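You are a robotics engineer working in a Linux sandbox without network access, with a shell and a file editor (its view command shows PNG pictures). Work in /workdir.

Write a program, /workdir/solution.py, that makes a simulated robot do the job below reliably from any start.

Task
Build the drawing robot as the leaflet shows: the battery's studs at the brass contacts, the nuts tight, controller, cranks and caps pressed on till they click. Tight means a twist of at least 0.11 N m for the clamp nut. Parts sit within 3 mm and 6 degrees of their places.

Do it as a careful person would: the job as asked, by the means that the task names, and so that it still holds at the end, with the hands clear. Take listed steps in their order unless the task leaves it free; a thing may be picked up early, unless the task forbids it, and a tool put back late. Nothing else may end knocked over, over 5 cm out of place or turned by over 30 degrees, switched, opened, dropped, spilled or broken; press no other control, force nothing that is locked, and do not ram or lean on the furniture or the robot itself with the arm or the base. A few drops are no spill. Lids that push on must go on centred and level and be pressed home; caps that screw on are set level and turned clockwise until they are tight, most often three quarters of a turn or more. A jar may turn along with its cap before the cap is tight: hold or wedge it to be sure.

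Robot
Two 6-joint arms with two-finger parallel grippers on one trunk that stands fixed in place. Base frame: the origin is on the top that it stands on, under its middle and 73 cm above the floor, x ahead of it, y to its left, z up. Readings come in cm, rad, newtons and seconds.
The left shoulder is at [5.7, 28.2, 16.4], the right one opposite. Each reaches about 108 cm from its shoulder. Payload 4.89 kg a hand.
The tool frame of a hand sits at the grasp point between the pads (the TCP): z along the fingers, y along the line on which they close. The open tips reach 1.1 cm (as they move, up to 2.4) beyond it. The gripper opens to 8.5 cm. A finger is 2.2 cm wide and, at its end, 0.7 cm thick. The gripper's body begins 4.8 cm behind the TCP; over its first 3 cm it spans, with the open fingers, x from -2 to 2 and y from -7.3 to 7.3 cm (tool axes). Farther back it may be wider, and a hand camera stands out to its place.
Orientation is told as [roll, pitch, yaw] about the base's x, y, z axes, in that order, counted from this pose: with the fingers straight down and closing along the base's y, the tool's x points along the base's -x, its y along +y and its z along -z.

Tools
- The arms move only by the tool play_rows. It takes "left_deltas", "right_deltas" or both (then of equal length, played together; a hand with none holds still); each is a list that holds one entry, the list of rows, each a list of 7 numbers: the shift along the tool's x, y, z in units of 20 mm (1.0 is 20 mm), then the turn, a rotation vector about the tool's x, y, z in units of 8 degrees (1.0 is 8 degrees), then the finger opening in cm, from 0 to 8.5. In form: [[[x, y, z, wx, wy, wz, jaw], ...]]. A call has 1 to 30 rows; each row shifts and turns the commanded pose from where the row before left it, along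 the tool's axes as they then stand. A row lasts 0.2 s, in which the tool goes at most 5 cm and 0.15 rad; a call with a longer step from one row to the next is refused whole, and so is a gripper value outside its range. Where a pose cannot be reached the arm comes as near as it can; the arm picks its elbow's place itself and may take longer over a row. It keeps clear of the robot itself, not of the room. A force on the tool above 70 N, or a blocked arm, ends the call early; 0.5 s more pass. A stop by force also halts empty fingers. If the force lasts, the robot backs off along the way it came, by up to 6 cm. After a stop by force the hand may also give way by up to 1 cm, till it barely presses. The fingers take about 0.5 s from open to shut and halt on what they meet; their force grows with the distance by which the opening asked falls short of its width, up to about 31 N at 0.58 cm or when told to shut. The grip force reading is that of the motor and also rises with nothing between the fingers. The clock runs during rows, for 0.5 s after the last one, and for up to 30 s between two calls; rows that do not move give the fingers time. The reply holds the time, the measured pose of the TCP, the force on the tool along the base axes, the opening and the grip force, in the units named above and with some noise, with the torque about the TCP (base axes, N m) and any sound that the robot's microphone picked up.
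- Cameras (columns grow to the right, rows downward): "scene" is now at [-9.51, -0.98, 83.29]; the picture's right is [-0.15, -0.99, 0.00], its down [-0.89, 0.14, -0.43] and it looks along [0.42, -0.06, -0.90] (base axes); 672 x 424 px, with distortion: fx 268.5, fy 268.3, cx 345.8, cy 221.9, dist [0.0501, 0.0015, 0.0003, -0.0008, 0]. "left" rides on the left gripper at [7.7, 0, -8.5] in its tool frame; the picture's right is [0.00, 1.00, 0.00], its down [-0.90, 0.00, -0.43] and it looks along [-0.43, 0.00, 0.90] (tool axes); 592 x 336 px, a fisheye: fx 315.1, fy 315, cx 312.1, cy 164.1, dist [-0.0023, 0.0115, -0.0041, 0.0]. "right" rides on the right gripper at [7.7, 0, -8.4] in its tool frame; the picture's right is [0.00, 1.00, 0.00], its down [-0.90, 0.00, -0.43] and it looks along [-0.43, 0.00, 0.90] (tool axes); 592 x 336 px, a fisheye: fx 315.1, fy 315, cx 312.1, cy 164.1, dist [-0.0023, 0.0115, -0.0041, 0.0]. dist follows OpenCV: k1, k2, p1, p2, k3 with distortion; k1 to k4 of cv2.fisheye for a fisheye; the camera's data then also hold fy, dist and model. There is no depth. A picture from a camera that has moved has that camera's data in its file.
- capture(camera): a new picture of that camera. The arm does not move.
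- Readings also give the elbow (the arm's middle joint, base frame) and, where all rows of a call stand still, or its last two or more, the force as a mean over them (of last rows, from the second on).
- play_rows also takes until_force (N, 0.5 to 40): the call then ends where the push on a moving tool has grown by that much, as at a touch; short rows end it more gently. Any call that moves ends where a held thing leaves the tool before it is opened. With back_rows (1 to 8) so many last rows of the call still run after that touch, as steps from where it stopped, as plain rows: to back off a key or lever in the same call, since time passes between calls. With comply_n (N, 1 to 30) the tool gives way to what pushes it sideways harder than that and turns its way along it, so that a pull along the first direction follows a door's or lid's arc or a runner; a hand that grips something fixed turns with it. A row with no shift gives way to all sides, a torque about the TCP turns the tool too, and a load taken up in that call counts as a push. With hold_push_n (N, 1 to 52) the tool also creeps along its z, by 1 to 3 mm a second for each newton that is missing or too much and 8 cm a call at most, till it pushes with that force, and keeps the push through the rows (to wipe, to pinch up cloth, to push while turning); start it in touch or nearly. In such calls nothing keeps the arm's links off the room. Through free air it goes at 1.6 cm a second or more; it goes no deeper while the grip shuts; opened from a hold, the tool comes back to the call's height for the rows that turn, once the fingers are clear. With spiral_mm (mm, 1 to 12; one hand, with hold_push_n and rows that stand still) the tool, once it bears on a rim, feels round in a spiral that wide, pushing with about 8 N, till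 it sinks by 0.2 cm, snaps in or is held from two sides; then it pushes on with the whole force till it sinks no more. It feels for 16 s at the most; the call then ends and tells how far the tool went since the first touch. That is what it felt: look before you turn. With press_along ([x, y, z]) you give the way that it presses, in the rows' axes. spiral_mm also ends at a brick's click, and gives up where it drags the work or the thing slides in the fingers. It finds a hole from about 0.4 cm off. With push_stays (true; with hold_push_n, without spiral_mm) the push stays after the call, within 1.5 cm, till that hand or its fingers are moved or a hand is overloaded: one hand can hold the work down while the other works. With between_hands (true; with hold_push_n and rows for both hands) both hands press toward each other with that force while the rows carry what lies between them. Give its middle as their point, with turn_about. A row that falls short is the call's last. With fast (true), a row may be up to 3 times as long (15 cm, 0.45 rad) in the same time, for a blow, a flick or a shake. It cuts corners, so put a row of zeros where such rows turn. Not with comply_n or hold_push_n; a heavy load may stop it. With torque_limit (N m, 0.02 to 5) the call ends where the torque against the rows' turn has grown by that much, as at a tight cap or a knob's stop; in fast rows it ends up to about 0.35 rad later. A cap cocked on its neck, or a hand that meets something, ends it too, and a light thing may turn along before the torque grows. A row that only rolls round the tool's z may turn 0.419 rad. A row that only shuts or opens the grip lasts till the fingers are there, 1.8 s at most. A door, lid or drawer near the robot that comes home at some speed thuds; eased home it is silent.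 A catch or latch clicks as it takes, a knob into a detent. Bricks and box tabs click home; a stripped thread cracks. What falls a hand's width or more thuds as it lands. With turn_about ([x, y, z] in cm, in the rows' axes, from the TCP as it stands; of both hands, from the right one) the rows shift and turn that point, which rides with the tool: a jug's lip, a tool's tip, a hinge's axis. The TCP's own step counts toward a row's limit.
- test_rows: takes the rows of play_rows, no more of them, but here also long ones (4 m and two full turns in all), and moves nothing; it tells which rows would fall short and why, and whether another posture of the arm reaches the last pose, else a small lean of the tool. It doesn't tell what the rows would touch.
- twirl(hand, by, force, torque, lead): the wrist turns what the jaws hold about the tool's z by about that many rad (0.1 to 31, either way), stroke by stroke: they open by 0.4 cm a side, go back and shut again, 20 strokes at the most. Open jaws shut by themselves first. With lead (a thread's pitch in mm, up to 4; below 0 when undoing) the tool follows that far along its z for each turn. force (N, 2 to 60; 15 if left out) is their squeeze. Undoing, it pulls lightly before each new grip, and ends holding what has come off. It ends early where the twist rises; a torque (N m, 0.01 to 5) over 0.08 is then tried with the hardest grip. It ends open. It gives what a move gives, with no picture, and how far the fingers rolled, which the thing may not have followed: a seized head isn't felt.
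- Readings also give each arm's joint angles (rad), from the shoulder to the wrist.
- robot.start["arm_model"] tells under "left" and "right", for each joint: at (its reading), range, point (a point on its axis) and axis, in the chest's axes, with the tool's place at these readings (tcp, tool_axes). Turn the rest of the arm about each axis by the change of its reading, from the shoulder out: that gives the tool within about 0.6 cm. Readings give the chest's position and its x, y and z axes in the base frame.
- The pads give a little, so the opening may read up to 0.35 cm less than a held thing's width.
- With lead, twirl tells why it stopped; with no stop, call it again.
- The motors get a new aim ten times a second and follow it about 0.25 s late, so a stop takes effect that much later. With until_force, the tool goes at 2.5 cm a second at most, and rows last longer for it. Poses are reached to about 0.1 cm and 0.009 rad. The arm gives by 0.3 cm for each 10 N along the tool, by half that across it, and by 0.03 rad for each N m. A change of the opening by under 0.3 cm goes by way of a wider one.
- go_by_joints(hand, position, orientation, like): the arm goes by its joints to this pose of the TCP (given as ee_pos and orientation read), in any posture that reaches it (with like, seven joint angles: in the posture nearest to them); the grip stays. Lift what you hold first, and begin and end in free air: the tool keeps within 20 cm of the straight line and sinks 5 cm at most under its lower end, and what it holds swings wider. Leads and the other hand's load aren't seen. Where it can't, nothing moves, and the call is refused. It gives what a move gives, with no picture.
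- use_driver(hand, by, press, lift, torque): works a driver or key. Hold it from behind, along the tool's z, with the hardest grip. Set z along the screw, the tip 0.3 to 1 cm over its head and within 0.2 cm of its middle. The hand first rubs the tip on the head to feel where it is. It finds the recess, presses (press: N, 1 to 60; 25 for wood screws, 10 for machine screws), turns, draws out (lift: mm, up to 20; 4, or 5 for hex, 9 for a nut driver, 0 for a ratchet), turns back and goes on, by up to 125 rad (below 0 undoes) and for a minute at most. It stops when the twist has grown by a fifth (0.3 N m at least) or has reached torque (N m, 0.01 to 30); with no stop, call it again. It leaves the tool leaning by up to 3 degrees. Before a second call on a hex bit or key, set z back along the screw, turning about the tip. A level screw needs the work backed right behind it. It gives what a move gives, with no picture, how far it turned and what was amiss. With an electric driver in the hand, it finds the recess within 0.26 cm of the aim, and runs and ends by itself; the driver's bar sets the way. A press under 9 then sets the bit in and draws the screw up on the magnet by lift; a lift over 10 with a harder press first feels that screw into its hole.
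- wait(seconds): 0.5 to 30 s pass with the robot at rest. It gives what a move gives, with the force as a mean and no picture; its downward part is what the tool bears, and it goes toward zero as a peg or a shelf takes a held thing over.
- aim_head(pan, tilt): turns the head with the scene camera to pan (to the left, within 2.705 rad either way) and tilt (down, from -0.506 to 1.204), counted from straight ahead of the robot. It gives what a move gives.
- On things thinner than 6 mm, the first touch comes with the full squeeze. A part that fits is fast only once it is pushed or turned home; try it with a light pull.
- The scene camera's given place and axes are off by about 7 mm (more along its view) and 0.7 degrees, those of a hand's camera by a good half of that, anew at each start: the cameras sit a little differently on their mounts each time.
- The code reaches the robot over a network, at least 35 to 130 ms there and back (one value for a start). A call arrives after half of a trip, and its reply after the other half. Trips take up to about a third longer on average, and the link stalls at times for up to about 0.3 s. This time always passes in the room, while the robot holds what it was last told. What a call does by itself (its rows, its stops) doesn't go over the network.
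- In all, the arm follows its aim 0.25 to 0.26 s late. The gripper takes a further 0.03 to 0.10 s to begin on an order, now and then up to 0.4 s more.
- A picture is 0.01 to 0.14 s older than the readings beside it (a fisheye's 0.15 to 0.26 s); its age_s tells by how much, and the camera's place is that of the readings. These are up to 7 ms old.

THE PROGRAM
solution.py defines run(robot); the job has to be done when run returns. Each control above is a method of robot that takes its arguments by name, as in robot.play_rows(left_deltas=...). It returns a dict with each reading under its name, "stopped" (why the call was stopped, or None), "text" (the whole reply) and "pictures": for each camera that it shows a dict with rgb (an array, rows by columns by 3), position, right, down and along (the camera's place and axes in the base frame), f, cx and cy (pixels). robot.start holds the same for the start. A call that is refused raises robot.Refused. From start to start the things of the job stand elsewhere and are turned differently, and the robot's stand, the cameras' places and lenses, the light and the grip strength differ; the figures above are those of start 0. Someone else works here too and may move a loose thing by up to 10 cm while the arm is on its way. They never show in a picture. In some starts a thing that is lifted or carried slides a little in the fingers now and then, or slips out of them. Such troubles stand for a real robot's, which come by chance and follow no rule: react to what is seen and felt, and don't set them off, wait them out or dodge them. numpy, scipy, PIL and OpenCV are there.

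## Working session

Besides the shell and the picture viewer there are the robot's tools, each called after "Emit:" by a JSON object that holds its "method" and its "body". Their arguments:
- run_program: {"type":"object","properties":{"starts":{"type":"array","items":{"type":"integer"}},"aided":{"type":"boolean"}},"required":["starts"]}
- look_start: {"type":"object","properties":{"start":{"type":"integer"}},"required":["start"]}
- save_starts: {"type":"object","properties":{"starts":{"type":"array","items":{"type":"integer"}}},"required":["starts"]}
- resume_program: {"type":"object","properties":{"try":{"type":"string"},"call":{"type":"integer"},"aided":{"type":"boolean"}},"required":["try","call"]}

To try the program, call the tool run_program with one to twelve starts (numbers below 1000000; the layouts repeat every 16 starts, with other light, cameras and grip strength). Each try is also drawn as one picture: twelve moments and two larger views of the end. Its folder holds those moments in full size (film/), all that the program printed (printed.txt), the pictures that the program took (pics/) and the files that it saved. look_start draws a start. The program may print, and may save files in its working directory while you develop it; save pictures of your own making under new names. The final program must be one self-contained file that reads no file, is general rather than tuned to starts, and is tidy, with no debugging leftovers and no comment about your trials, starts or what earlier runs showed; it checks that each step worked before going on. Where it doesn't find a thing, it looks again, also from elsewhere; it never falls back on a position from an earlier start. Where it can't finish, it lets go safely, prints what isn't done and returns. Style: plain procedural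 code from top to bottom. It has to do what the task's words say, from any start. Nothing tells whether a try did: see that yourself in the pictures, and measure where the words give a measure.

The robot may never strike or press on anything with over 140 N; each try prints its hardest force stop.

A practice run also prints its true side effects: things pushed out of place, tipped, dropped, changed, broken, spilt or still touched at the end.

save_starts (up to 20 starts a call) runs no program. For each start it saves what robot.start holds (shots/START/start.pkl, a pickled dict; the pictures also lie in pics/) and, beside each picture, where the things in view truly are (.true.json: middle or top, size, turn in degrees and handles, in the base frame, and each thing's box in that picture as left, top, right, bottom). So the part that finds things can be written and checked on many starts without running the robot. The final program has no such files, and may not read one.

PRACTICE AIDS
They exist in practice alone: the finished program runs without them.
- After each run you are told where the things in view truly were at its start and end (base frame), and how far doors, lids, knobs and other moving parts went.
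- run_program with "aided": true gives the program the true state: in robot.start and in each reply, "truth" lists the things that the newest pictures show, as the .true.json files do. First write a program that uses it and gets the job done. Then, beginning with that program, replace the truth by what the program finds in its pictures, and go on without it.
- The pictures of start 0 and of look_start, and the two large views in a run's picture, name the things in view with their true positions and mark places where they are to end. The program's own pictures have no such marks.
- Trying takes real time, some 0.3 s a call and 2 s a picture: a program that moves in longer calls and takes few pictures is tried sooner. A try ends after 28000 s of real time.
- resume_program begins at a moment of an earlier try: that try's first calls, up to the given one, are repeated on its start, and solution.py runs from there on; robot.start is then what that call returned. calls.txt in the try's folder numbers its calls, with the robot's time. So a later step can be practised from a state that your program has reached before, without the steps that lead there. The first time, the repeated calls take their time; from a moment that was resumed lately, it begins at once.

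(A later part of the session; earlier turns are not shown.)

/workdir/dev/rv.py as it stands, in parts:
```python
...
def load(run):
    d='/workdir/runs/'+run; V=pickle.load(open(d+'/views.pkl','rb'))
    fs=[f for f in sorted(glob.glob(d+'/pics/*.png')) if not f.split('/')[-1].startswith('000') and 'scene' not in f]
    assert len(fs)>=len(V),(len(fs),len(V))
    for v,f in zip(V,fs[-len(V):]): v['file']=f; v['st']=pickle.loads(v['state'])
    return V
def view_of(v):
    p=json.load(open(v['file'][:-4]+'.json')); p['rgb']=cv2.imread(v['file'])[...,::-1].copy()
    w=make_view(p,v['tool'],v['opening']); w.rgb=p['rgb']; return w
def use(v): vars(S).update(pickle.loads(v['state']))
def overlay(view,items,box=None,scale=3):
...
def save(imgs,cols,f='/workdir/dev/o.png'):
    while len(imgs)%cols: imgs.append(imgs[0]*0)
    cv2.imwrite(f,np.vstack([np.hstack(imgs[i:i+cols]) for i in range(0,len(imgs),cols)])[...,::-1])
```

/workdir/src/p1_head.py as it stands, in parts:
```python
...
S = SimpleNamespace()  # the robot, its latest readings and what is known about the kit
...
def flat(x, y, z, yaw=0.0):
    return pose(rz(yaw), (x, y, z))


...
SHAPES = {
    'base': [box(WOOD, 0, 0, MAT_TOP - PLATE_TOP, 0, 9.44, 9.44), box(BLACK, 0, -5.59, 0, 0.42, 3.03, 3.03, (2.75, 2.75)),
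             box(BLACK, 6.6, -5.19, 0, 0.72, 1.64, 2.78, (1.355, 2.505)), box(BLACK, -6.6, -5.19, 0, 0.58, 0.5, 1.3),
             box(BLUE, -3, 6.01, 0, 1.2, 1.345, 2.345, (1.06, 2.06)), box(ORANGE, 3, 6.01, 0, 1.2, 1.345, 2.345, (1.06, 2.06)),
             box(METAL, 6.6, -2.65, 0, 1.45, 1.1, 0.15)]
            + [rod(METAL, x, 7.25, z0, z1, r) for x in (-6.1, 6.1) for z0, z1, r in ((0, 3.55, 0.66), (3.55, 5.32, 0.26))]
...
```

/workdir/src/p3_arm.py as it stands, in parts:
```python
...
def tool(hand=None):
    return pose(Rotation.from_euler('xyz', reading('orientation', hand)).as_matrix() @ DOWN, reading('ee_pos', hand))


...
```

```bash
cd /workdir; sed -n '/CHECKPOINT battery$/,/END/p' runs/016_start6/log.txt | cut -c1-170; echo; sed -n '/CHECKPOINT tile$/,/END/p' runs/016_start14/log.txt | cut -c1-170; echo;  sed -n '/CHECKPOINT carriage$/,/END/p' runs/016_start11/log.txt | cut -c1-170 | head -24; echo;  sed -n '/CHECKPOINT blue link$/,/END/p' runs/016_start33/log.txt | cut -c1-170 | head -12
```

```text
57 75s == CHECKPOINT battery
58 75s    TEST  row 13 (row 13: the arm would meet the robot's body; short by 0.6 cm an [ 0.268 -0.636  2.793  2.056  1.639  2.547]
60 78s grasp battery True lean 12 dir 5
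61 78s measured 0.913 [-29.05  -6.44  -0.88  90.53] T[0.1 0.1 0.1] y135 t0
63 84s closed 2.59 20.3 [-0.3, -0.8, 0.5]
64 84s grip 0.81 [-0.08  0.12  0.02] free 0.88 [-0.01  0.12 -0.08] [-0.01  0.01 -0.02] T[0.  0.2 0.1] y135 t0
64 84s END ['tile']

47 50s == CHECKPOINT tile
49 53s grasp tile True lean 0 dir 180
50 53s measured 0.97 [ 17.49 -10.07  -0.88  -0.09] T[-0.  0.  0.] y45 t0
53 59s closed 5.4 35.0 [0.3, -0.4, 2.5]
54 59s grip 1.00 [-0.01  0.01  0.  ] free 1.00 [ 0.01  0.   -0.02] [0.   0.01 0.  ] T[0.1 0.  0. ] y45 t0
56 59s    TEXT play_rows stopped in row 8 (right hand): the held thing left the tool; the commanded pose is now the measured one
56 62s !!!! LOST tile 0.02 [ 1.62 -6.    6.18 -0.03]
56 62s == CHECKPOINT tile over
59 64s spot tile [1.62] [ 2.56 -9.94 -0.88 -0.85]
61 67s grasp tile True lean 7 dir -91
62 67s measured 0.454 [ 2.37 -9.57 -0.88  1.2 ] T[ 0.4 -0.1  0.9] y44 t20
65 73s closed 5.38 35.1 [-2.1, -5.5, 15.1]
66 73s grip 0.42 [-0.04  0.12  0.01] free 0.90 [ 0.04  0.01 -0.8 ] [ 0.03 -0.21 -0.  ] T[ 0.5 -0.3  0.8] y47 t19
68 75s == CHECKPOINT tile over
69 75s grip 0.40 [-0.04 -0.07  0.  ] free 0.87 [ 0.02 -0.11 -0.77] [-0.01 -0.22 -0.  ] T[ 0.5 -0.4  0.8] y45 t19
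74 82s    touch off [ 0.01 -0.05  0.42] F [0.1, 0.0, 1.3] T [-0.02, -0.02, 0.02] jaw 5.38
75 82s    TEXT play_rows the right tool went since the first touch: [-0.54, 0.68, -0.49] | stopped in row 2 (right hand): it sank and bears again, or is held from two sid
75 92s    felt off [ 0.07  0.7  -0.09] F [-1.6, -0.8, 3.7] T [-0.01, -0.11, -0.06] jaw 5.38
79 96s placed tile 0.92 [ 0.11 -5.05  0.   -0.79] goal [ 0.   -5.59  0.    0.  ] T[ 0.2 -0.2  0.2] y44 t4
79 96s END []

290 648s == CHECKPOINT carriage
292 650s grasp carriage True lean 0 dir 165
293 650s measured 0.986 [26.58 -8.98 -0.88  0.  ] T[-0.2 -0.1  0. ] y45 t0
296 656s closed 2.46 36.8 [-0.1, 0.4, 0.5]
297 656s grip 0.77 [ 0.1  -0.05  0.  ] free 0.77 [ 0.07 -0.05  0.05] [ 0. -0. -0.] T[-0.1  0.   0. ] y45 t0
299 659s == CHECKPOINT carriage over
300 659s grip 0.15 [-0.21  0.01  0.  ] free 0.36 [-0.02  0.08 -0.19] [-0.02  0.02  0.  ] T[-0.2  0.2  0. ] y0 t0
307 669s grasp carriage True lean 0 dir 120
308 669s measured 0.994 [-17.14   7.9   -0.88 -45.09] T[-0.1  0.   0. ] y0 t0
310 674s closed 2.49 36.6 [0.2, -0.5, 0.9]
311 674s grip 0.92 [0.05 0.   0.  ] free 0.94 [0.04 0.03 0.01] [-0.01 -0.01 -0.  ] T[-0.1 -0.   0. ] y-1 t1
313 678s == CHECKPOINT carriage over
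314 678s grip 0.04 [-0.13  0.01 -0.  ] free 0.00 [-0. -0. -0.] [-0.  0.  0.] T[-0.2  0.2 -0. ] y-31 t0
321 688s grasp carriage True lean 0 dir 90
322 688s measured 0.967 [-16.83   8.06  -0.88 -75.06] T[-0.1  0.1  0. ] y-31 t0
325 694s closed 2.47 36.8 [-0.4, 0.8, -0.4]
326 694s grip 0.68 [-0.05  0.03  0.  ] free 0.87 [-0.09  0.02  0.  ] [ 0.   -0.04  0.  ] T[-0.2  0.1  0. ] y-31 t0
328 698s == CHECKPOINT carriage over
329 698s grip 0.18 [ 0.08 -0.17  0.  ] free 0.15 [ 0.07 -0.16  0.01] [-0.01  0.    0.  ] T[ 0.   0.2 -0. ] y-31 t0
336 707s grasp carriage True lean 0 dir 90
337 707s measured 0.942 [-16.94   7.82  -0.88 -75.06] T[-0.1  0.   0. ] y-31 t0
340 713s closed 2.47 36.6 [-0.4, 0.6, 0.5]
341 713s grip 0.81 [0.07 0.01 0.  ] free 0.74 [-0.03 -0.04  0.02] [ 0.01 -0.02 -0.  ] T[-0.1 -0.   0. ] y-31 t0
343 716s == CHECKPOINT carriage over

282 653s == CHECKPOINT blue link
284 657s grasp blue link True lean 0 dir -90
285 657s measured 0.357 [-34.52  10.95  -0.88 -89.95] T[-0.  0.  0.] y45 t0
288 660s spot blue link [1.27] [-34.5   11.02  -0.88 -89.86]
290 663s grasp blue link True lean 0 dir -90
291 663s measured 0.311 [-34.55  10.99  -0.88 -90.05] T[-0.   0.1  0. ] y45 t0
294 666s spot blue link [1.25] [-34.46  10.96  -0.88 -89.84]
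296 668s grasp blue link True lean 0 dir -90
297 668s measured 0.359 [-34.52  10.99  -0.88 -90.06] T[-0.  0.  0.] y45 t0
300 671s spot blue link [1.26] [-34.46  10.96  -0.88 -89.87]
302 674s grasp blue link True lean 0 dir -90
303 674s measured 0.346 [-34.52  10.98  -0.88 -90.15] T[-0.  0.  0.] y45 t0
```

```bash
cd /workdir; p(){ sed -n "/^$2 /,/^$3 /p" runs/016_start$1/log.txt | cut -c1-165; echo; }; p 5 232 280; p 15 217 262; p 9 139 150; p 9 181 192; p 12 208 224; p 11 95 106
```

```text
217 576s == CHECKPOINT spacer over
218 576s grip 0.91 [ 0.02 -0.03 -0.  ] free 1.00 [ 0.19 -0.05 -0.21] [-0.   -0.01  0.  ] T[ 0.2 -0.4  0.4] y69 t2
222 581s   hop [0. 0. 0.] True [ 0.01 -0.07  0.18] [0.0, 0.7, 1.2] [-0.02, -0.04, 0.03]
224 584s   hop [-0.  0.  0.] False [0.02 0.08 0.16] [-0.3, -0.3, 1.5] [0.02, 0.0, -0.01]
225 585s    down off [0.05 0.04 2.4 ] F [-0.4, 0.5, 1.0] T [0.01, -0.02, -0.03] jaw 1.67
225 585s !!!! not home
227 586s grip 0.85 [-0.05 -0.02 -0.  ] free 0.89 [ 0.14 -0.05 -0.22] [-0.   -0.01  0.  ] T[ 0.2 -0.4  0.4] y69 t2
231 591s   hop [0. 0. 0.] True [0.03 0.01 0.15] [-0.7, -0.3, 0.2] [0.02, 0.03, -0.01]
233 594s   hop [-0.  0.  0.] True [0.03 0.04 0.16] [-1.4, 0.0, 0.7] [-0.02, 0.0, 0.03]
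236 598s   hop [0.13 0.   0.  ] True [0.19 0.02 0.17] [0.2, -0.6, 1.0] [0.01, -0.03, -0.02]
243 604s   hop [-0.1   0.09  0.  ] True [-0.04  0.14  0.16] [-0.6, 0.6, 0.2] [0.0, -0.01, -0.01]
246 608s   hop [ 0.01 -0.13  0.  ] True [ 0.   -0.09  0.17] [0.3, 0.3, 0.7] [-0.02, 0.0, 0.01]
251 613s   hop [0.08 0.1  0.  ] False [0.08 0.14 0.19] [0.1, 0.0, 1.1] [0.03, 0.01, 0.0]
252 614s    down off [ 0.21 -0.08  2.43] F [1.0, 0.8, 1.2] T [0.03, -0.02, 0.02] jaw 1.67
252 614s !!!! not home
254 615s grip 0.89 [ 0.    0.05 -0.  ] free 1.00 [ 0.2   0.03 -0.22] [-0.   -0.01  0.  ] T[ 0.2 -0.4  0.4] y70 t2
256 618s   hop [0. 0. 0.] False [ 0.06 -0.03  0.16] [0.9, 0.7, 2.8] [0.01, -0.02, 0.01]
257 619s    down off [ 0.06 -0.11  2.39] F [0.5, 0.9, 2.1] T [-0.04, -0.01, -0.01] jaw 1.67
257 619s !!!! not home
265 629s grasp spacer True lean 0 dir -90
266 629s measured 0.753 [16.95 -8.37 -0.88 29.62] T[ 0.  -0.1  0. ] y70 t0
268 634s closed 1.64 37.4 [-0.5, 0.5, 1.3]
269 634s grip 1.00 [-0.1 -0.1 -0. ] free 0.92 [ 0.02 -0.11 -0.15] [-0. -0.  0.] T[ 0.1 -0.2  0.2] y67 t1
271 636s == CHECKPOINT spacer over
272 636s grip 0.84 [ 0.02 -0.04  0.  ] free 0.89 [ 0.13 -0.04 -0.12] [-0. -0.  0.] T[ 0.1 -0.2  0.1] y82 t1
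274 639s   hop [0. 0. 0.] False [-0.02  0.05 -0.01] [0.7, 0.4, -0.5] [0.0, 0.0, 0.0]
275 641s    down off [ 0.08 -0.09 -0.25] F [1.1, 2.2, 1.7] T [-0.02, 0.02, 0.0] jaw 1.64
279 644s placed spacer 0.92 [ 7.91  2.84  5.   44.92] goal [  7.99   2.82   5.   -44.93] T[ 0.1 -0.2  0. ] y82 t0
279 644s == CHECKPOINT carriage
281 646s grasp carriage True lean 0 dir -45
282 646s measured 0.988 [26.48 -8.86 -0.88 -0.  ] T[ 0.1 -0.1  0. ] y45 t0
284 651s closed 2.48 38.1 [-0.1, -0.2, -0.3]
285 651s grip 0.72 [-0.12 -0.14  0.  ] free 0.95 [-0.13 -0.11 -0.03] [-0.01 -0.05  0.  ] T[ 0.2 -0.1  0. ] y45 t0
287 654s == CHECKPOINT carriage over
288 654s grip 0.68 [0.18 0.   0.  ] free 0.76 [ 0.19  0.04 -0.01] [-0.01 -0.   -0.  ] T[ 0.1 -0.1 -0. ] y60 t1
290 658s    touch off [-0.01  0.02  0.01] F [0.2, 0.0, 1.0] T [0.0, -0.03, -0.03] jaw 2.48
294 661s placed carriage 0.90 [ 0.09 -5.56  1.2  15.13] goal [  0.1   -5.55   1.2  -44.93] T[ 0.  -0.1  0. ] y60 t0
294 661s   carriage 0.88 [ 0.09 -5.53  1.21 15.13] T[ 0.  -0.1  0. ] y60 t0
297 665s placed carriage 0.74 [ 0.17 -5.64  1.2  15.13] goal [  0.1   -5.55   1.2  -44.93] T[-0.1 -0.1  0. ] y60 t0
297 665s   carriage 0.74 [ 0.17 -5.64  1.2  15.13] T[-0.1 -0.1  0. ] y60 t0
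300 667s placed carriage 0.76 [ 0.14 -5.67  1.2  15.13] goal [  0.1   -5.55   1.2  -44.93] T[-0.1 -0.1  0. ] y60 t0
300 667s   carriage 0.77 [ 0.14 -5.67  1.2  15.13] T[-0.1 -0.1  0. ] y60 t0
300 667s == CHECKPOINT blue link
301 667s    TEST  row 13 (row 13: the arm would meet the robot's body; short by 0.5 cm an [ 1.17  -0.456  2.778  2.243  1.765 -1.177]
302 667s    TEST  row 13 (row 13: the arm would meet the robot's body; short by 0.5 cm an [ 1.17  -0.456  2.778  2.243  1.765  1.965]
304 671s grasp blue link True lean 18 dir -90
305 671s measured 0.631 [-34.48  11.03  -0.88 -90.21] T[ 0.  -0.1  0. ] y-45 t0
308 677s closed 1.21 38.3 [0.9, -0.1, 0.7]
309 677s grip 0.44 [ 0.05 -0.09  0.02] free 0.47 [ 0.06 -0.09 -0.05] [ 0.   -0.01 -0.  ] T[-0.1 -0.1  0.1] y-45 t2
311 680s == CHECKPOINT blue link over
312 680s grip 0.89 [-0.02  0.03 -0.01] free 0.92 [ 0.02  0.   -0.15] [ 0.02 -0.    0.  ] T[ 0.  -0.1  0. ] y-1 t1
314 682s   hop [0. 0. 0.] False [ 0.02 -0.03  0.  ] [0.0, -0.4, -0.9] [-0.02, -0.04, -0.01]
316 684s   hop [0. 0. 0.] False [0.05 0.02 0.06] [-0.7, -0.2, -0.2] [0.02, -0.01, 0.01]
317 686s    level off [-0.11  0.01  0.29] F [-0.1, 0.5, -0.5] T [0.0, 0.01, 0.03] jaw 1.21
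318 688s    down off [-0.09 -0.03 -0.02] F [0.1, 0.6, 0.3] T [-0.01, -0.09, -0.02] jaw 1.21
322 691s placed blue link 0.95 [ -7.9    2.71   5.   -46.62] goal [ -7.86   2.59   5.   -45.96] T[ 0.  -0.1  0. ] y-1 t0
322 691s   carriage 1.00 [ 0.07 -5.65  1.2  15.13] T[-0.  -0.1  0. ] y60 t0
325 695s placed blue link 0.88 [ -7.93   2.69   5.   -46.51] goal [ -7.86   2.59   5.   -45.96] T[ 0.  -0.1  0. ] y-1 t0
325 695s   carriage 0.92 [ 0.06 -5.65  1.2  15.13] T[-0.  -0.1  0. ] y60 t0
328 697s placed blue link 0.71 [ -7.99   2.59   5.   -46.06] goal [ -7.86   2.59   5.   -45.96] T[ 0. -0.  0.] y-1 t0
328 697s   carriage 0.71 [ 0.06 -5.65  1.2  15.13] T[-0.  -0.1  0. ] y60 t0
328 697s == CHECKPOINT orange link
330 700s grasp orange link True lean 0 dir 90
331 700s measured 0.814 [ 34.43  11.04  -0.88 -89.92] T[0. 0. 0.] y-45 t0
334 706s closed 1.18 37.7 [0.1, -0.8, 0.8]
335 706s grip 0.72 [-0.01 -0.06 -0.  ] free 0.74 [ 0.01 -0.06 -0.02] [ 0. -0. -0.] T[ 0.1 -0.  -0. ] y-45 t1
337 709s == CHECKPOINT orange link over
338 709s grip 0.89 [ 0.05 -0.03 -0.  ] free 0.92 [ 0.07 -0.04 -0.15] [ 0.    0.01 -0.  ] T[ 0.1 -0.1  0. ] y-88 t1
343 714s   hop [0. 0. 0.] False [0.01 0.09 0.01] [-0.2, -0.1, -0.5] [-0.01, 0.01, 0.0]
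346 716s   hop [0. 0. 0.] False [ 0.06 -0.03  0.02] [-0.9, 0.2, -0.2] [0.01, -0.02, 0.0]
347 718s    level off [-0.05  0.05  0.4 ] F [-0.7, 0.4, 0.4] T [-0.02, -0.01, -0.03] jaw 1.18
348 719s    down off [-0.07  0.07 -0.  ] F [0.4, 1.0, 0.9] T [-0.01, -0.01, 0.01] jaw 1.18
352 722s placed orange link 0.86 [   8.01    2.69    6.   -133.14] goal [   7.92    2.74    6.   -133.1 ] T[0.1 0.  0. ] y-88 t0
352 722s == CHECKPOINT pen
354 725s grasp pen True lean 0 dir 105
355 725s measured 0.718 [33.58 -8.92 -0.88 -0.  ] T[-0.1 -0.1 -0. ] y45 t0
357 730s closed 1.05 37.6 [0.1, -1.6, -0.1]
358 730s grip 0.57 [-0.1  -0.04  0.  ] free 0.66 [-0.01 -0.07  0.3 ] [ 0.    0.04 -0.  ] T[-0.  0.  0.] y45 t1
360 733s == CHECKPOINT pen over
361 733s grip 0.62 [ 0.03 -0.06  0.  ] free 0.59 [ 0.04 -0.06 -0.05] [ 0. -0.  0.] T[0.  0.  0.1] y0 t1
364 738s   hop [0. 0. 0.] False [ 0.   -0.08  0.05] [1.2, -0.5, -0.1] [0.01, -0.01, -0.05]
365 742s    down off [-0.05 -0.07  0.  ] F [-0.4, -0.5, 0.9] T [0.01, -0.02, 0.01] jaw 1.05
369 745s placed pen 0.64 [ -0.05  -5.67   1.2  -44.52] goal [  0.06  -5.65   1.2  -44.93] T[0.  0.1 0. ] y1 t0
369 745s == CHECKPOINT orange cap
371 748s grasp orange cap True lean 0 dir 120
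372 748s measured 0.846 [27.97  4.02 -0.88 -0.  ] T-
375 754s closed 1.62 38.1 [-0.1, -0.7, -0.4]
376 754s grip 0.96 [-0.05 -0.   -0.  ] free 0.96 [-0.03 -0.   -0.03] [-0.  0. -0.] T-
378 756s == CHECKPOINT orange cap over
379 756s grip 1.00 [ 0.02 -0.02  0.  ] free 1.00 [ 0.02 -0.02  0.  ] [0. 0. 0.] T-
382 760s   hop [0. 0. 0.] True [0.04 0.06 0.54] [0.1, 0.6, 0.6] [0.01, 0.01, 0.03]
385 762s   hop [-0.  0.  0.] True [-0.01  0.01  0.54] [-0.1, 0.6, 1.1] [-0.04, 0.0, -0.01]
392 769s   hop [0.13 0.   0.  ] False [0.13 0.01 0.03] [-0.7, 0.3, 0.5] [0.02, 0.0, 0.0]
393 769s    TEXT play_rows heard: snap
393 771s    pushed off [ 0.18 -0.1  -0.06] F [-0.6, 0.2, 2.5] T [-0.04, 0.05, 0.03] jaw 1.62
397 774s placed orange cap 0.97 [8.14 2.72 7.   0.11] goal [  7.99   2.82   7.   -44.93] T-
397 774s == CHECKPOINT blue cap
398 774s    TEST  row 10 (row 10: the arm would meet the robot's body; short by 0.9 cm an [ 0.792 -0.463  2.792  2.329  1.571  0.27 ]
399 774s    TEST  row 10 (row 10: the arm would meet the robot's body; short by 0.9 cm an [ 0.792 -0.463  2.792  2.329  1.571  0.532]
400 774s    TEST  row 10 (row 10: the arm would meet the robot's body; short by 0.9 cm an [ 0.792 -0.463  2.792  2.329  1.571  0.793]
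401 774s    TEST  row 10 (row 10: the arm would meet the robot's body; short by 0.9 cm an [ 0.792 -0.463  2.792  2.329  1.571  1.055]
402 774s    TEST  row 10 (row 10: the arm would meet the robot's body; short by 0.9 cm an [ 0.792 -0.463  2.792  2.329  1.571  1.317]
403 774s    TEST  row 10 (row 10: the arm would meet the robot's body; short by 0.9 cm an [ 0.792 -0.463  2.792  2.329  1.571  1.579]
404 774s    TEST  row 10 (row 10: the arm would meet the robot's body; short by 0.9 cm an [ 0.792 -0.463  2.792  2.329  1.571  1.841]
405 774s    TEST  row 10 (row 10: the arm would meet the robot's body; short by 0.9 cm an [ 0.792 -0.463  2.792  2.329  1.571  0.008]
406 774s    TEST  row 10 (row 10: the arm would meet the robot's body; short by 0.9 cm an [ 0.792 -0.463  2.792  2.329  1.571  2.102]
407 774s    TEST  row 11 (row 11: the arm would meet the robot's body; short by 0.8 cm an [ 0.792 -0.463  2.792  2.329  1.571 -0.254]
408 774s    TEST  row 11 (row 11: the arm would meet the robot's body; short by 0.9 cm an [ 0.792 -0.463  2.792  2.329  1.571  2.364]
409 774s    TEST  row 13 (row 13: the arm would meet the robot's body; short by 0.8 cm an [ 0.792 -0.463  2.792  2.329  1.571 -0.516]
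410 774s    TEST  row 13 (row 13: the arm would meet the robot's body; short by 0.8 cm an [ 0.792 -0.463  2.792  2.329  1.571  2.626]
411 774s    TEST  row 15 (row 15: the arm would meet the robot's body; short by 0.8 cm an [ 0.792 -0.463  2.792  2.329  1.571 -0.777]
412 774s    TEST  row 15 (row 15: the arm would meet the robot's body; short by 0.8 cm an [ 0.792 -0.463  2.792  2.329  1.571  2.888]
413 774s    TEST  row 16 (row 16: the arm would meet the robot's body; short by 0.8 cm an [ 0.792 -0.463  2.792  2.329  1.571 -1.039]
414 774s    TEST  row 18 (row 18: the arm would meet the robot's body; short by 0.9 cm an [ 0.792 -0.463  2.792  2.329  1.571 -1.301]
415 774s    TEST  row 20 (row 20: the arm would meet the robot's body; short by 0.8 cm an [ 0.792 -0.463  2.792  2.329  1.571 -1.563]
416 774s    TEST  row 22 (row 22: the arm would meet the robot's body; short by 0.9 cm an [ 0.792 -0.463  2.792  2.329  1.571 -1.825]
417 774s    TEST  row 24 (row 24: the arm would meet the robot's body; short by 0.8 cm an [ 0.792 -0.463  2.792  2.329  1.571 -2.086]
418 774s    TEST  row 26 (row 26: the arm would meet the robot's body; short by 0.9 cm an [ 0.792 -0.463  2.792  2.329  1.571 -2.348]
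419 774s    TEST  row 28 (row 28: the arm would meet the robot's body; short by 0.9 cm an [ 0.792 -0.463  2.792  2.329  1.571 -2.61 ]
420 774s    TEST  row 15 (row 15: the arm would meet the robot's body; short by 0.7 cm an [ 0.792 -0.463  2.792  2.329  1.571 -2.872]
422 780s grasp blue cap True lean 7 dir 90
423 780s measured 0.831 [-28.04   3.97  -0.88  -0.  ] T[-0.   0.   0.1] y45 t0
425 784s closed 1.6 37.8 [-0.6, -0.2, 0.1]
426 784s grip 0.73 [-0.12 -0.02  0.01] free 0.73 [-0.1  -0.02 -0.01] [-0.  0.  0.] T[-0.   0.1  0.2] y45 t0
428 787s == CHECKPOINT blue cap over
429 787s grip 0.85 [ 0.05 -0.06 -0.01] free 0.85 [ 0.04 -0.06  0.01] [-0. -0.  0.] T[0.  0.1 0.2] y15 t0
433 791s   hop [0. 0. 0.] True [-0.05 -0.06  0.47] [-0.7, -0.9, 0.9] [-0.04, 0.02, 0.0]
436 794s   hop [-0.  0.  0.] True [-0.05  0.    0.47] [-0.2, -0.4, 0.7] [-0.01, 0.01, -0.02]
439 797s   hop [0.13 0.   0.  ] True [0.16 0.01 0.47] [-0.3, 0.3, 0.6] [-0.03, -0.02, 0.02]
442 800s   hop [-0.1   0.09  0.  ] True [-0.04  0.1   0.47] [0.1, -0.6, 0.5] [0.03, 0.0, 0.02]
446 804s   hop [ 0.01 -0.13  0.  ] False [-0.02 -0.14 -0.01] [0.2, 0.3, -1.0] [-0.01, 0.02, 0.04]
447 804s    TEXT play_rows heard: snap
447 806s    pushed off [-0.08 -0.2  -0.01] F [0.6, -0.3, 1.4] T [0.06, -0.03, 0.03] jaw 1.6
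451 809s placed blue cap 0.85 [ -8.05   2.61   6.   -30.14] goal [ -7.93   2.67   6.   -44.93] T[0.  0.1 0.2] y15 t0
451 809s END ['tile', 'battery', 'controller', 'orange servo', 'blue servo', 'bar', 'first nut', 'second nut', 'orange crank', 'blue crank', 'spacer', 'carriage', 'b
454 811s FINAL blue servo [-3.02  6.02  2.42] 1 tilt 0
454 811s FINAL blue link [-3.86 -1.62  5.52] -46 tilt 0
454 811s FINAL orange servo [3.06 6.03 2.42] 0 tilt 1
454 811s FINAL orange link [ 3.92 -1.61  6.52] -134 tilt 0
454 811s FINAL servo bar [-0.05  7.3   4.12] 0 tilt 0
454 811s FINAL elbow spacer [8.08 2.71 5.42] 38 tilt 1
454 811s FINAL drawing tile [-0.04 -5.57  0.62] 0 tilt 0
454 811s FINAL pen carriage [ 0.03 -5.64  4.22] 15 tilt 0
454 811s FINAL plotter pen [ 0.03 -5.64  5.92] -44 tilt 0
454 811s FINAL block battery [ 6.61 -5.14  0.92] 0 tilt 0
454 811s FINAL plotter controller [-6.69 -5.16  0.82] 0 tilt 0
454 811s FINAL clamp nut [6.1  7.23 5.32] -97 tilt 0
454 811s FINAL clamp nut [-6.14  7.29  5.32] -14 tilt 0
454 811s FINAL blue crank [-5.35  3.97  5.42] 1 tilt 0
454 811s FINAL orange crank [5.46 4.05 5.92] 0 tilt 1
454 811s FINAL blue elbow cap [-7.97  2.62  6.72] -30 tilt 0
```

```bash
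cd /workdir/dev; cat >> rv.py <<'E'
def at(run,call):
    V=load(run); v=min(V,key=lambda v:abs(v['call']-call)); use(v); return view_of(v)
E
cat > t32.py <<'E'
from rv import *
imgs=[]
for run,call,name in (('016_start33',285,'blue link'),('016_start11',300,'carriage'),('016_start14',62,'tile'),('016_start12',30,'orange link')):
    w=at(run,call)
    M=w.tool@S.grip if S.held else S.world.get(name,S.world['base']@flat(34.5,11,-0.88,-np.pi/2))
    imgs+=[overlay(w,[(name,M)],None,1),np.repeat(w.maps[SHAPES[name][0][0]][...,None],3,2)]
save(imgs,2)
E
python3 t32.py
```

```text
(no output)
```

View /workdir/dev/o.png

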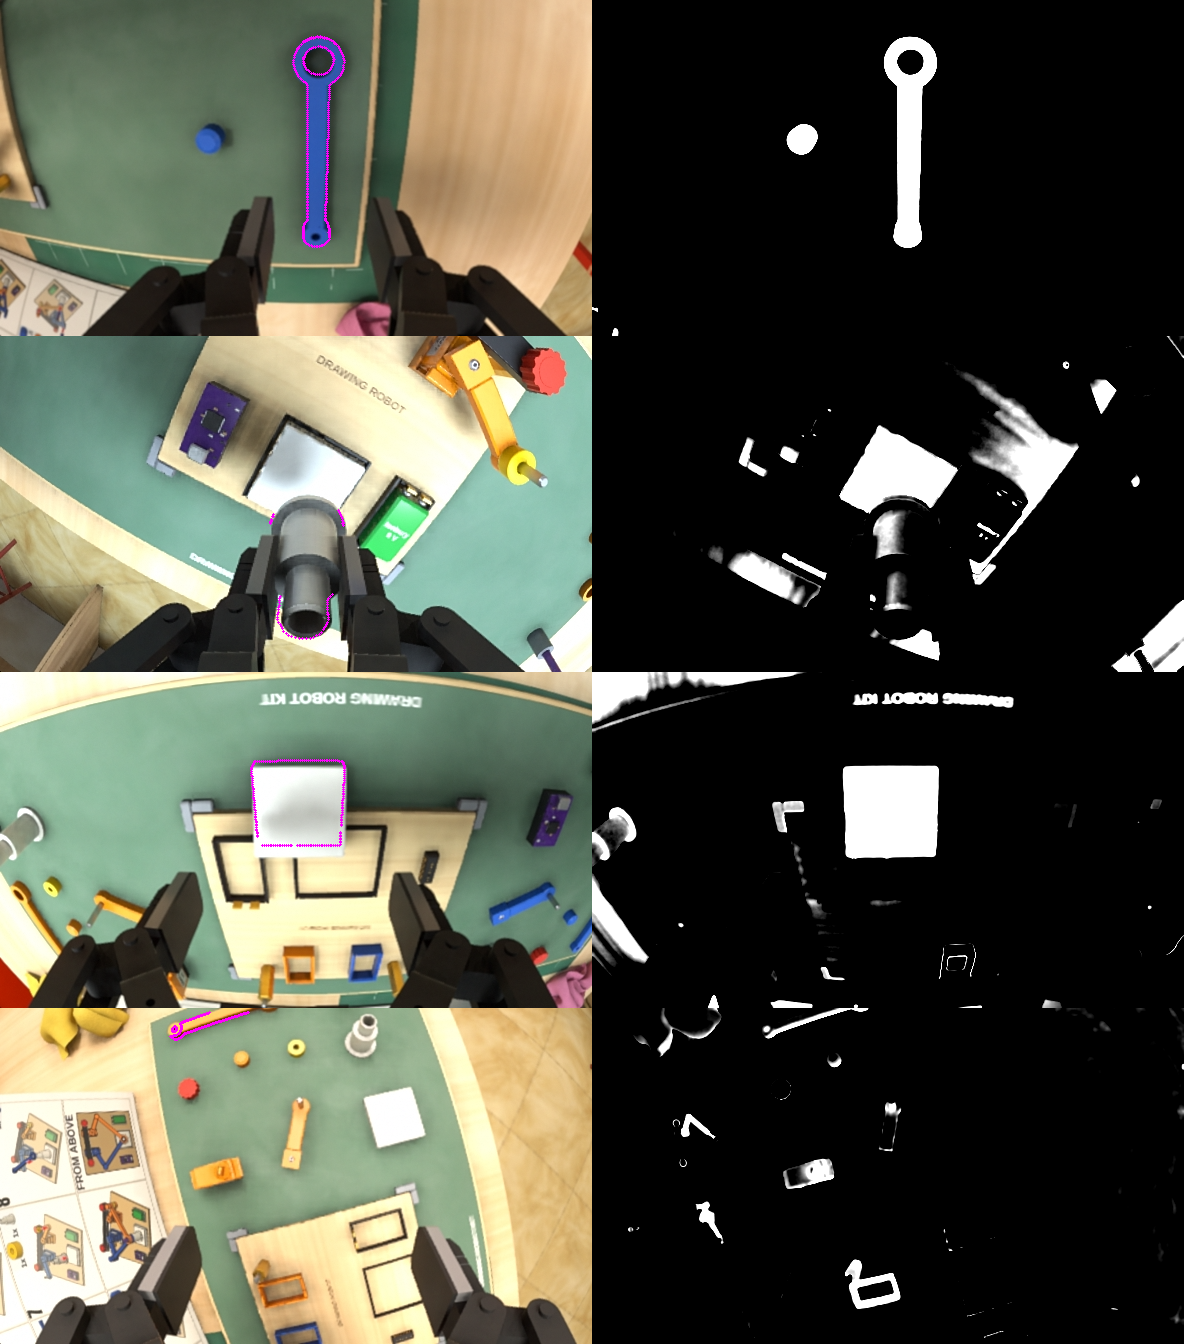

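```bash
cd /workdir; cat > dev/lg <<'E'
#!/bin/bash
# lg run from to
awk -v a=$2 -v b=$3 '$1>=a && $1<=b && !/TEST|FINAL/' /workdir/runs/$1/log.txt | sed 's/; the commanded pose is now the measured one//; s/play_rows //; s/the right tool went since the first touch/went/; s/the left tool went since the first touch/went/; s/stopped in row//' | tr -s ' ' | cut -c1-${4:-150}
E
chmod +x dev/lg; dev/lg 016_start15 208 218; echo; dev/lg 016_start5 228 250; echo; dev/lg 016_start9 138 152; echo; dev/lg 016_start9 180 194; echo; dev/lg 016_start12 210 226; echo; dev/lg 016_start11 94 108
```

```text
209 566s placed blue crank 0.96 [ -2.95 5. 4. -154.91] goal [ -3. 5.01 4. -155. ] T[-0. 0.2 0.1] y45 t0
209 566s == CHECKPOINT spacer
211 569s grasp spacer True lean 0 dir -120
212 569s measured 0.753 [27.54 -1.95 -0.88 -0. ] T[-0.1 -0. 0. ] y45 t0
214 574s closed 1.67 37.8 [0.6, -0.6, -0.1]
215 574s grip 0.89 [-0.37 -0.07 -0. ] free 0.96 [-0.16 -0.09 -0.25] [-0. -0. 0.] T[ 0. -0.4 0.4] y39 t2
217 576s == CHECKPOINT spacer over
218 576s grip 0.91 [ 0.02 -0.03 -0. ] free 1.00 [ 0.19 -0.05 -0.21] [-0. -0.01 0. ] T[ 0.2 -0.4 0.4] y69 t2

228 570s TEXT heard: snap
228 572s pushed off [-0.03 0.06 0.02] F [-1.1, 0.6, 1.7] T [0.01, 0.0, 0.02] jaw 1.39
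229 573s home off [-0.02 0.04 0.01] F [0.0, 0.2, 0.9] T [0.05, -0.04, 0.02] jaw 1.39
233 576s placed blue crank 0.99 [ -2.99 4.99 4. -154.95] goal [ -3. 5.01 4. -155. ] T[0. 0.1 0.1] y45 t0
233 576s == CHECKPOINT spacer
235 580s grasp spacer True lean 0 dir -105
236 580s measured 0.744 [27.55 -2.04 -0.88 -0. ] T[-0.1 0.1 0. ] y45 t0
239 586s closed 1.68 32.0 [-0.5, 0.2, 1.0]
240 586s grip 0.54 [-0.55 -0.04 0. ] free 0.96 [-0.2 -0.03 -0.39] [ 0. -0. 0.] T[ 0.2 -0.5 0.5] y50 t2
242 588s == CHECKPOINT spacer over
243 588s grip 0.72 [ 0.01 -0.03 0. ] free 0.95 [ 0.23 -0.05 -0.23] [-0. -0.01 0. ] T[ 0.4 -0.3 0.5] y81 t2
245 592s hop [0. 0. 0.] True [0.07 0.02 0.07] [-0.2, 0.9, -0.2] [-0.01, -0.01, 0.0]
246 593s down off [ 0.11 -0.1 2.31] F [0.9, 0.2, 1.2] T [0.02, -0.03, 0.01] jaw 1.68
246 593s !!!! not home
248 593s grip 0.74 [ 0.04 0.05 -0. ] free 1.00 [ 0.21 0.04 -0.19] [-0. -0.01 0. ] T[ 0.4 -0.3 0.5] y81 t1

142 172s touch off [-0.01 0.04 1.66] F [0.3, 0.1, 0.0] T [-0.07, 0.01, 0.0] jaw 1.79
143 172s TEXT went: [0.21, 0.17, -0.78] | 2 (right hand): it sank and bears again, or is held from two sides
143 176s felt off [ 0.1 -0.01 0.86] F [-0.4, -0.3, 0.6] T [-0.05, 0.02, 0.02] jaw 1.79
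144 177s !!!! not home
146 178s grip 0.88 [ 0.01 -0.04 -0. ] free 0.94 [ 0.06 -0.02 -0.04] [-0.01 0.06 -0. ] T[-0. 0. -0.] y45 t3
148 180s touch off [-0.02 -0.01 1.91] F [-0.8, 0.1, 0.3] T [0.01, 0.02, -0.01] jaw 1.79
149 180s TEXT went: [0.03, -0.1, -1.79] | 2 (right hand): it sank and bears again, or is held from two sides
149 186s felt off [ 0.03 -0.12 -0.04] F [0.0, 0.4, -0.1] T [-0.02, 0.01, 0.0] jaw 1.79

180 364s grip 0.61 [-0.09 0.01 0. ] free 1.00 [-0.03 0.02 -0.02] [ 0. -0. -0.] T[-0.2 -0.1 0.1] y45 t1
182 366s == CHECKPOINT second nut over
183 366s grip 0.72 [0.06 0.03 0. ] free 0.91 [-0.22 0. 0.3 ] [0.01 0.01 0. ] T[-0.1 -0.1 0.1] y60 t1
185 369s touch off [ 0.07 -0.03 0.49] F [0.2, -0.1, 0.5] T [0.06, -0.01, 0.01] jaw 2.16
186 369s TEXT went: [-0.02, 0.01, -0.06]
186 386s felt off [ 0.09 -0.02 0.43] F [-2.1, -3.8, 7.5] T [-0.04, 0.06, 0.0] jaw 2.16
186 386s !!!! not home
188 387s grip 0.73 [-0.09 0.01 0. ] free 0.72 [-0.12 0.02 0.04] [0. 0. 0.] T[-0.1 -0.2 0.1] y60 t2
191 390s touch off [0.02 0.03 0.95] F [1.9, 0.7, -0.1] T [0.01, -0.05, 0.01] jaw 2.16
192 390s TEXT went: [0.15, 0.1, -0.5] | 2 (right hand): it sank and bears again, or is held from two sides
192 397s felt off [ 0.18 -0.03 0.4 ] F [2.0, -0.5, -0.9] T [-0.04, 0.01, 0.03] jaw 2.18
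193 397s TEXT twirl fingers rolled: 18.326 | strokes: 7
193 456s twirl off [-0.15 -0.1 0.24] F [0.6, 0.4, 0.1] T [-0.01, 0.01, 0.02] jaw 3.44
194 456s TEXT twirl fingers rolled: 18.85 | strokes: 7
194 524s twirl off [-0.2 -0.06 -0.1 ] F [-0.3, 0.8, -0.2] T [0.01, -0.03, 0.02] jaw 3.44

210 394s grip 0.49 [-0.11 -0.04 0. ] free 1.00 [-0.03 -0.01 -0.02] [ 0. -0. -0.] T[-0.3 -0.1 0.1] y45 t1
212 396s == CHECKPOINT second nut over
213 396s grip 0.71 [0.04 0.02 0. ] free 0.84 [-0.09 0. 0.15] [0. 0.01 0. ] T[-0.2 -0.1 0.1] y60 t1
216 400s touch off [ 0.06 -0.01 0.5 ] F [3.1, 3.6, -1.6] T [0.07, -0.11, -0.02] jaw 2.14
217 400s TEXT went: [0.01, 0.04, -0.05]
217 417s felt off [0.07 0.02 0.37] F [-0.6, -1.6, 9.0] T [-0.05, 0.06, -0.13] jaw 2.14
217 417s !!!! not home
219 418s grip 0.70 [-0.14 -0.02 0. ] free 0.72 [-0.24 0.01 0.13] [0. 0. 0.] T[-0.2 -0.2 0.2] y60 t3
225 424s touch off [0.02 0.12 0.48] F [-0.4, -0.4, 0.8] T [0.01, 0.01, 0.03] jaw 2.21
226 424s TEXT went: [0.21, 0.0, -0.15] | 2 (right hand): it sank and bears again, or is held from two sides
226 430s felt off [ 0.13 -0.07 0.34] F [-0.1, -0.3, 0.1] T [0.02, 0.0, 0.01] jaw 2.21

94 118s grip 0.87 [ 0.06 -0.06 -0. ] free 0.94 [ 0.09 -0.04 0.1 ] [-0.01 0.06 -0. ] T[-0.1 0. -0.2] y45 t1
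98 124s touch off [-0.06 -0.07 0.31] F [-0.6, 0.4, 1.1] T [0.01, 0.04, -0.03] jaw 2.61
99 124s TEXT went: [0.01, -0.05, -0.03]
99 141s felt off [-0.04 -0.07 0.26] F [-2.2, -1.8, 9.3] T [-0.15, 0.07, 0.0] jaw 2.61
100 142s !!!! not home
102 143s grip 0.87 [ 0.01 -0.02 0. ] free 0.92 [0.01 0. 0.09] [-0.02 0.04 -0.01] T[-0.1 0. -0.2] y46 t1
105 147s touch off [-0.04 -0. 1.22] F [-0.1, 0.2, 1.1] T [0.05, 0.01, 0.02] jaw 2.61
106 147s TEXT went: [0.1, -0.06, -0.93] | 2 (right hand): it sank and bears again, or is held from two sides
106 150s felt off [ 0.02 -0.08 0.27] F [-0.4, 0.3, 0.4] T [0.06, 0.02, 0.03] jaw 2.61
```

```bash
cd /workdir/dev; cat > t33.py <<'E'
from rv import *
# when did things move, and in-hand true offsets
for run in sorted(os.path.basename(d) for d in glob.glob('/workdir/runs/01[56]_*')):
    V=load(run); last={}
    for v in V:
        for t in v['truth'] or []:
            if t['name']=='clamp nut': continue
            c=np.array(t['centre']); k=t['name']
            if k in last and norm(c-last[k][0])>0.8 and c[2]<4.0+2*(k=='plotter pen') and abs(c[2]-last[k][0][2])<0.15 :
                print(run,k,'moved',(c-last[k][0]).round(1),'between calls',last[k][1],v['call'],'done',len(v['st']['done']),'yaw',last[k][2],t['yaw'])
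            last[k]=(c,v['call'],t['yaw'])
E
python3 t33.py; cd ..; grep -h " grip " runs/01[56]_*/log.txt | grep -o 'T\[.*' | tr -d 'T[]yt' | awk '{d=sqrt($1*$1+$2*$2); if (d>0.33 || $3>0.25 || $3<-0.25 || $5>3) print}' | head -30
```

```text
015_start3 orange link moved [-38.6 -34.    0. ] between calls 309 317 done 13 yaw -45.0 -45.0
015_start7 orange link moved [-38.9 -34.    0. ] between calls 339 347 done 13 yaw -45.0 -45.0
016_start11 drawing tile moved [ 5.3 -1.   0. ] between calls 54 62 done 0 yaw 45.0 44.0
016_start12 drawing tile moved [-0.3 -6.4  0. ] between calls 52 59 done 0 yaw 45.0 48.0
016_start13 orange link moved [-38.7 -34.2  -0.1] between calls 353 361 done 13 yaw -45.0 -45.0
016_start13 orange link moved [3.3 1.1 0. ] between calls 365 370 done 13 yaw -45.0 -45.0
016_start8 pen carriage moved [-7.1  2.3  0. ] between calls 254 257 done 11 yaw 45.0 40.0
016_start9 orange link moved [-38.6 -34.1   0. ] between calls 330 338 done 13 yaw -45.0 -45.0
0.2 0.1 0.3 105 0
0.  0.2 0.3 150 0
-0.2 -0.1  0.3 60 1
-0.3  0.3  0.  45 0
-0.1 -0.   0.3 73 0
-0.2  0.4 -0.  105 0
-0.1  0.1  0.3 0 0
-0.4  0.4 -0.  45 0
 0.  -0.2  0.2 45 4
-0.2 -0.1  0.2 -15 4
-0.3  0.4  0.  104 0
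 0.5 -0.3  0.8 47 19
 0.5 -0.4  0.8 45 19
-0.3 -0.1  0.2 45 4
-0.2 -0.2  0.2 60 4
 0.  -0.4  0.4 39 2
 0.2 -0.4  0.4 69 2
 0.2 -0.4  0.4 69 2
 0.2 -0.4  0.4 70 2
 0.2  0.4 -0.  -135 0
 0.2 -0.5  0.5 50 2
 0.4 -0.3  0.5 81 2
 0.4 -0.3  0.5 81 1
 0.4 -0.3  0.4 81 1
-0.2  0.3 -0.  45 0
```

```bash
cd /workdir; dev/lg 016_start10 133 143; sed -n '136,140p' runs/016_start10/calls.txt | cut -c1-250; for r in runs/01[56]_*; do echo $r $(grep calib $r/log.txt | tail -1 | cut -d' ' -f4- ) $(grep closed $r/log.txt | awk '{s+=$5; gsub(/[\[\],]/,""); f=f" "$8} END {print "grip", s/NR, "Fz", f}' | cut -c1-110); done | tr -s ' '
```

```text
135 175s grasp bar True lean 12 dir -180
136 175s measured 0.825 [-28.01 -14.03 -0.88 0.15] T[0. 0. 0.] y45 t0
137 179s !!!! blocked 0.352
141 181s grasp bar True lean 12 dir -180
142 181s measured 0.851 [-27.97 -14. -0.88 0.39] T[ 0. -0. 0.] y45 t0
136 175.3 s capture
137 178.9 s play_rows
138 179.0 s test_rows
139 179.2 s test_rows
140 179.3 s test_rows
runs/015_start0 0.794 [32.817 -1.841] 45.129 [-0.111 0.28 -0.333] [ 0.001 0.002 -0.006] grip 31 Fz 0.5 0.9 0.0 0.5 -0.4 0.5 -0.8 0.4 0.0 0.2 -0.6 0.2 -0.3
runs/015_start1 0.886 [37.134 -2.525] 134.933 [ 0.467 -0.26 -0.512] [ 0.002 -0.007 -0.005] grip 37.8333 Fz 0.1 0.2 -1.7 0.7 0.0 -1.1 0.2 0.5 -0.3 -0.1 0.0 0.9 -0.6 -0.2 0.8 -0.5 -0.1 0.4
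runs/015_start2 0.887 [32.939 -1.839] 44.896 [-0.528 -0.361 -0.467] [-0.002 0.005 0.008] grip 25.7412 Fz -0.5 0.9 0.5 -0.1 1.2 0.8 -0.2 -0.4 0.1 0.4 0.6 0.6 -0.3 0.1 0.3 0.4 0.3
runs/015_start3 0.879 [39.929 5.319] 44.881 [-0.213 0.001 -0.092] [-0.007 0.008 0. ] grip 39.75 Fz 3.2 1.3 0.3 1.2 0.6 -0.6 0.6 -0.1 -0.7 -0.6 0.1 -0.1 0.0 0.0 -0.5 0.6 -0.1 -0.1 -0.6 0.6 2.2 0.
runs/015_start4 0.918 [32.817 -1.815] 45.015 [-0.13 0.185 -0.177] [ 0.006 0.008 -0.003] grip 34.69 Fz 0.2 0.6 -0.1 1.0 0.9 0.7 0.2 -0.1 0.3 0.7 -0.4 0.0 0.0 0.5 0.9 0.4 0.1 0.2 0.1 0.0
runs/015_start7 0.894 [39.961 5.329] 45.023 [-0.113 -0.281 0.084] [ 0.003 -0.004 -0.001] grip 21.8333 Fz 3.1 0.7 1.3 0.1 0.3 -0.5 0.4 0.0 -0.5 -0.5 0.9 1.1 0.9 1.3 0.8 0.5 0.2 0.3 -0.6 -0.1 -0.2
runs/016_start10 0.927 [32.882 -1.814] 44.926 [ 0.009 -0.742 0.233] [ 0.004 0.015 -0.003] grip 30.7588 Fz 3.3 0.2 0.8 0.1 1.1 -0.6 0.3 -0.2 0.3 1.0 0.8 0.4 0.6 -0.1 0.0 -0.6 -0.1
runs/016_start11 0.856 [40.009 5.31 ] 45.0 [0.21 0.063 0.223] [ 0.001 -0.005 -0.005] grip 36.3412 Fz 0.4 0.8 0.5 0.1 -0.1 0.8 0.0 -0.4 0.0 -0.6 0.0 -0.4 0.5 0.9 -0.4 0.5 -0.5
runs/016_start12 0.754 [32.953 -1.795] 44.945 [ 0.241 -0.006 0.23 ] [-0.002 0.003 0.001] grip 22.2 Fz 0.7 0.3 0.3 -0.1 0.5 0.4 -0.3 -0.2 0.1 0.6 0.4 0.8 -0.3 0.0
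runs/016_start13 0.884 [39.934 5.275] 45.009 [-0.095 0.185 -0.391] [ 0.002 0.007 -0. ] grip 23.7905 Fz 0.3 2.1 0.6 1.1 0.9 -0.1 -0.1 0.3 0.7 1.0 1.2 -0.3 1.6 -0.1 -0.2 3.6 0.2 0.8 0.8 1.0 1.2
runs/016_start14 0.913 [32.834 -1.797] 45.077 [ 0.551 0.392 -0.579] [-0.008 0.014 0.005] grip 35.05 Fz 2.5 15.1
runs/016_start15 0.851 [32.892 -1.727] 44.934 [-0.402 -0.221 -0.04 ] [-0.006 0.004 0.002] grip 37.7556 Fz -0.2 0.8 -0.9 0.8 0.1 -0.2 0.8 -0.6 0.5 0.4 -0.1 1.3 -0.3 0.7 0.8 -0.1 -0.4 0.1
runs/016_start17 0.942 [37.052 -2.506] 134.89 [ 0.128 0.598 -0.203] [-0. 0. 0.005] grip 39.8706 Fz 0.2 -0.1 -0.2 0.2 0.6 -0.1 0.1 -0.8 -0.1 1.1 -0.1 0.6 1.2 0.4 -0.2 -0.4 0.5
runs/016_start33 0.858 [37.176 -2.457] 134.927 [-0.308 0.339 0.295] [ 0.005 0.001 -0.008] grip 36.8333 Fz 0.9 0.3 0.0 0.3 -0.1 -0.7 -0.1 0.7 0.8 -0.5 -0.7 -1.4
runs/016_start5 0.853 [32.845 -1.775] 44.937 [ 0.149 -0.063 -0.538] [ 0.001 0.002 -0.001] grip 31.8278 Fz 2.0 0.3 0.1 0.7 0.0 0.0 0.4 -0.4 0.0 0.5 1.0 0.4 -0.1 0.3 -1.0 -0.6 0.3 0.0
runs/016_start6 0.927 [32.899 -1.831] 45.088 [ 0.071 -0.273 -1.206] [-0.012 0.003 -0.007] grip 20.5 Fz 0.1 0.5
runs/016_start8 0.875 [32.837 -1.764] 45.092 [ 0.095 0.637 -0.223] [0.002 0.009 0.005] grip 21.7118 Fz -0.1 0.5 0.0 -0.3 0.2 0.3 1.1 0.3 0.7 0.4 -0.7 0.3 0.2 1.4 0.5 0.0 0.5
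runs/016_start9 0.852 [39.953 5.341] 45.134 [-0.63 -0.346 -0.096] [ 0.002 0.005 -0.005] grip 23.7368 Fz 0.2 0.5 0.4 0.7 1.2 0.7 0.9 0.1 0.5 0.7 0.4 0.8 0.1 1.5 0.5 -0.2 0.9 -0.2 -0.6
```

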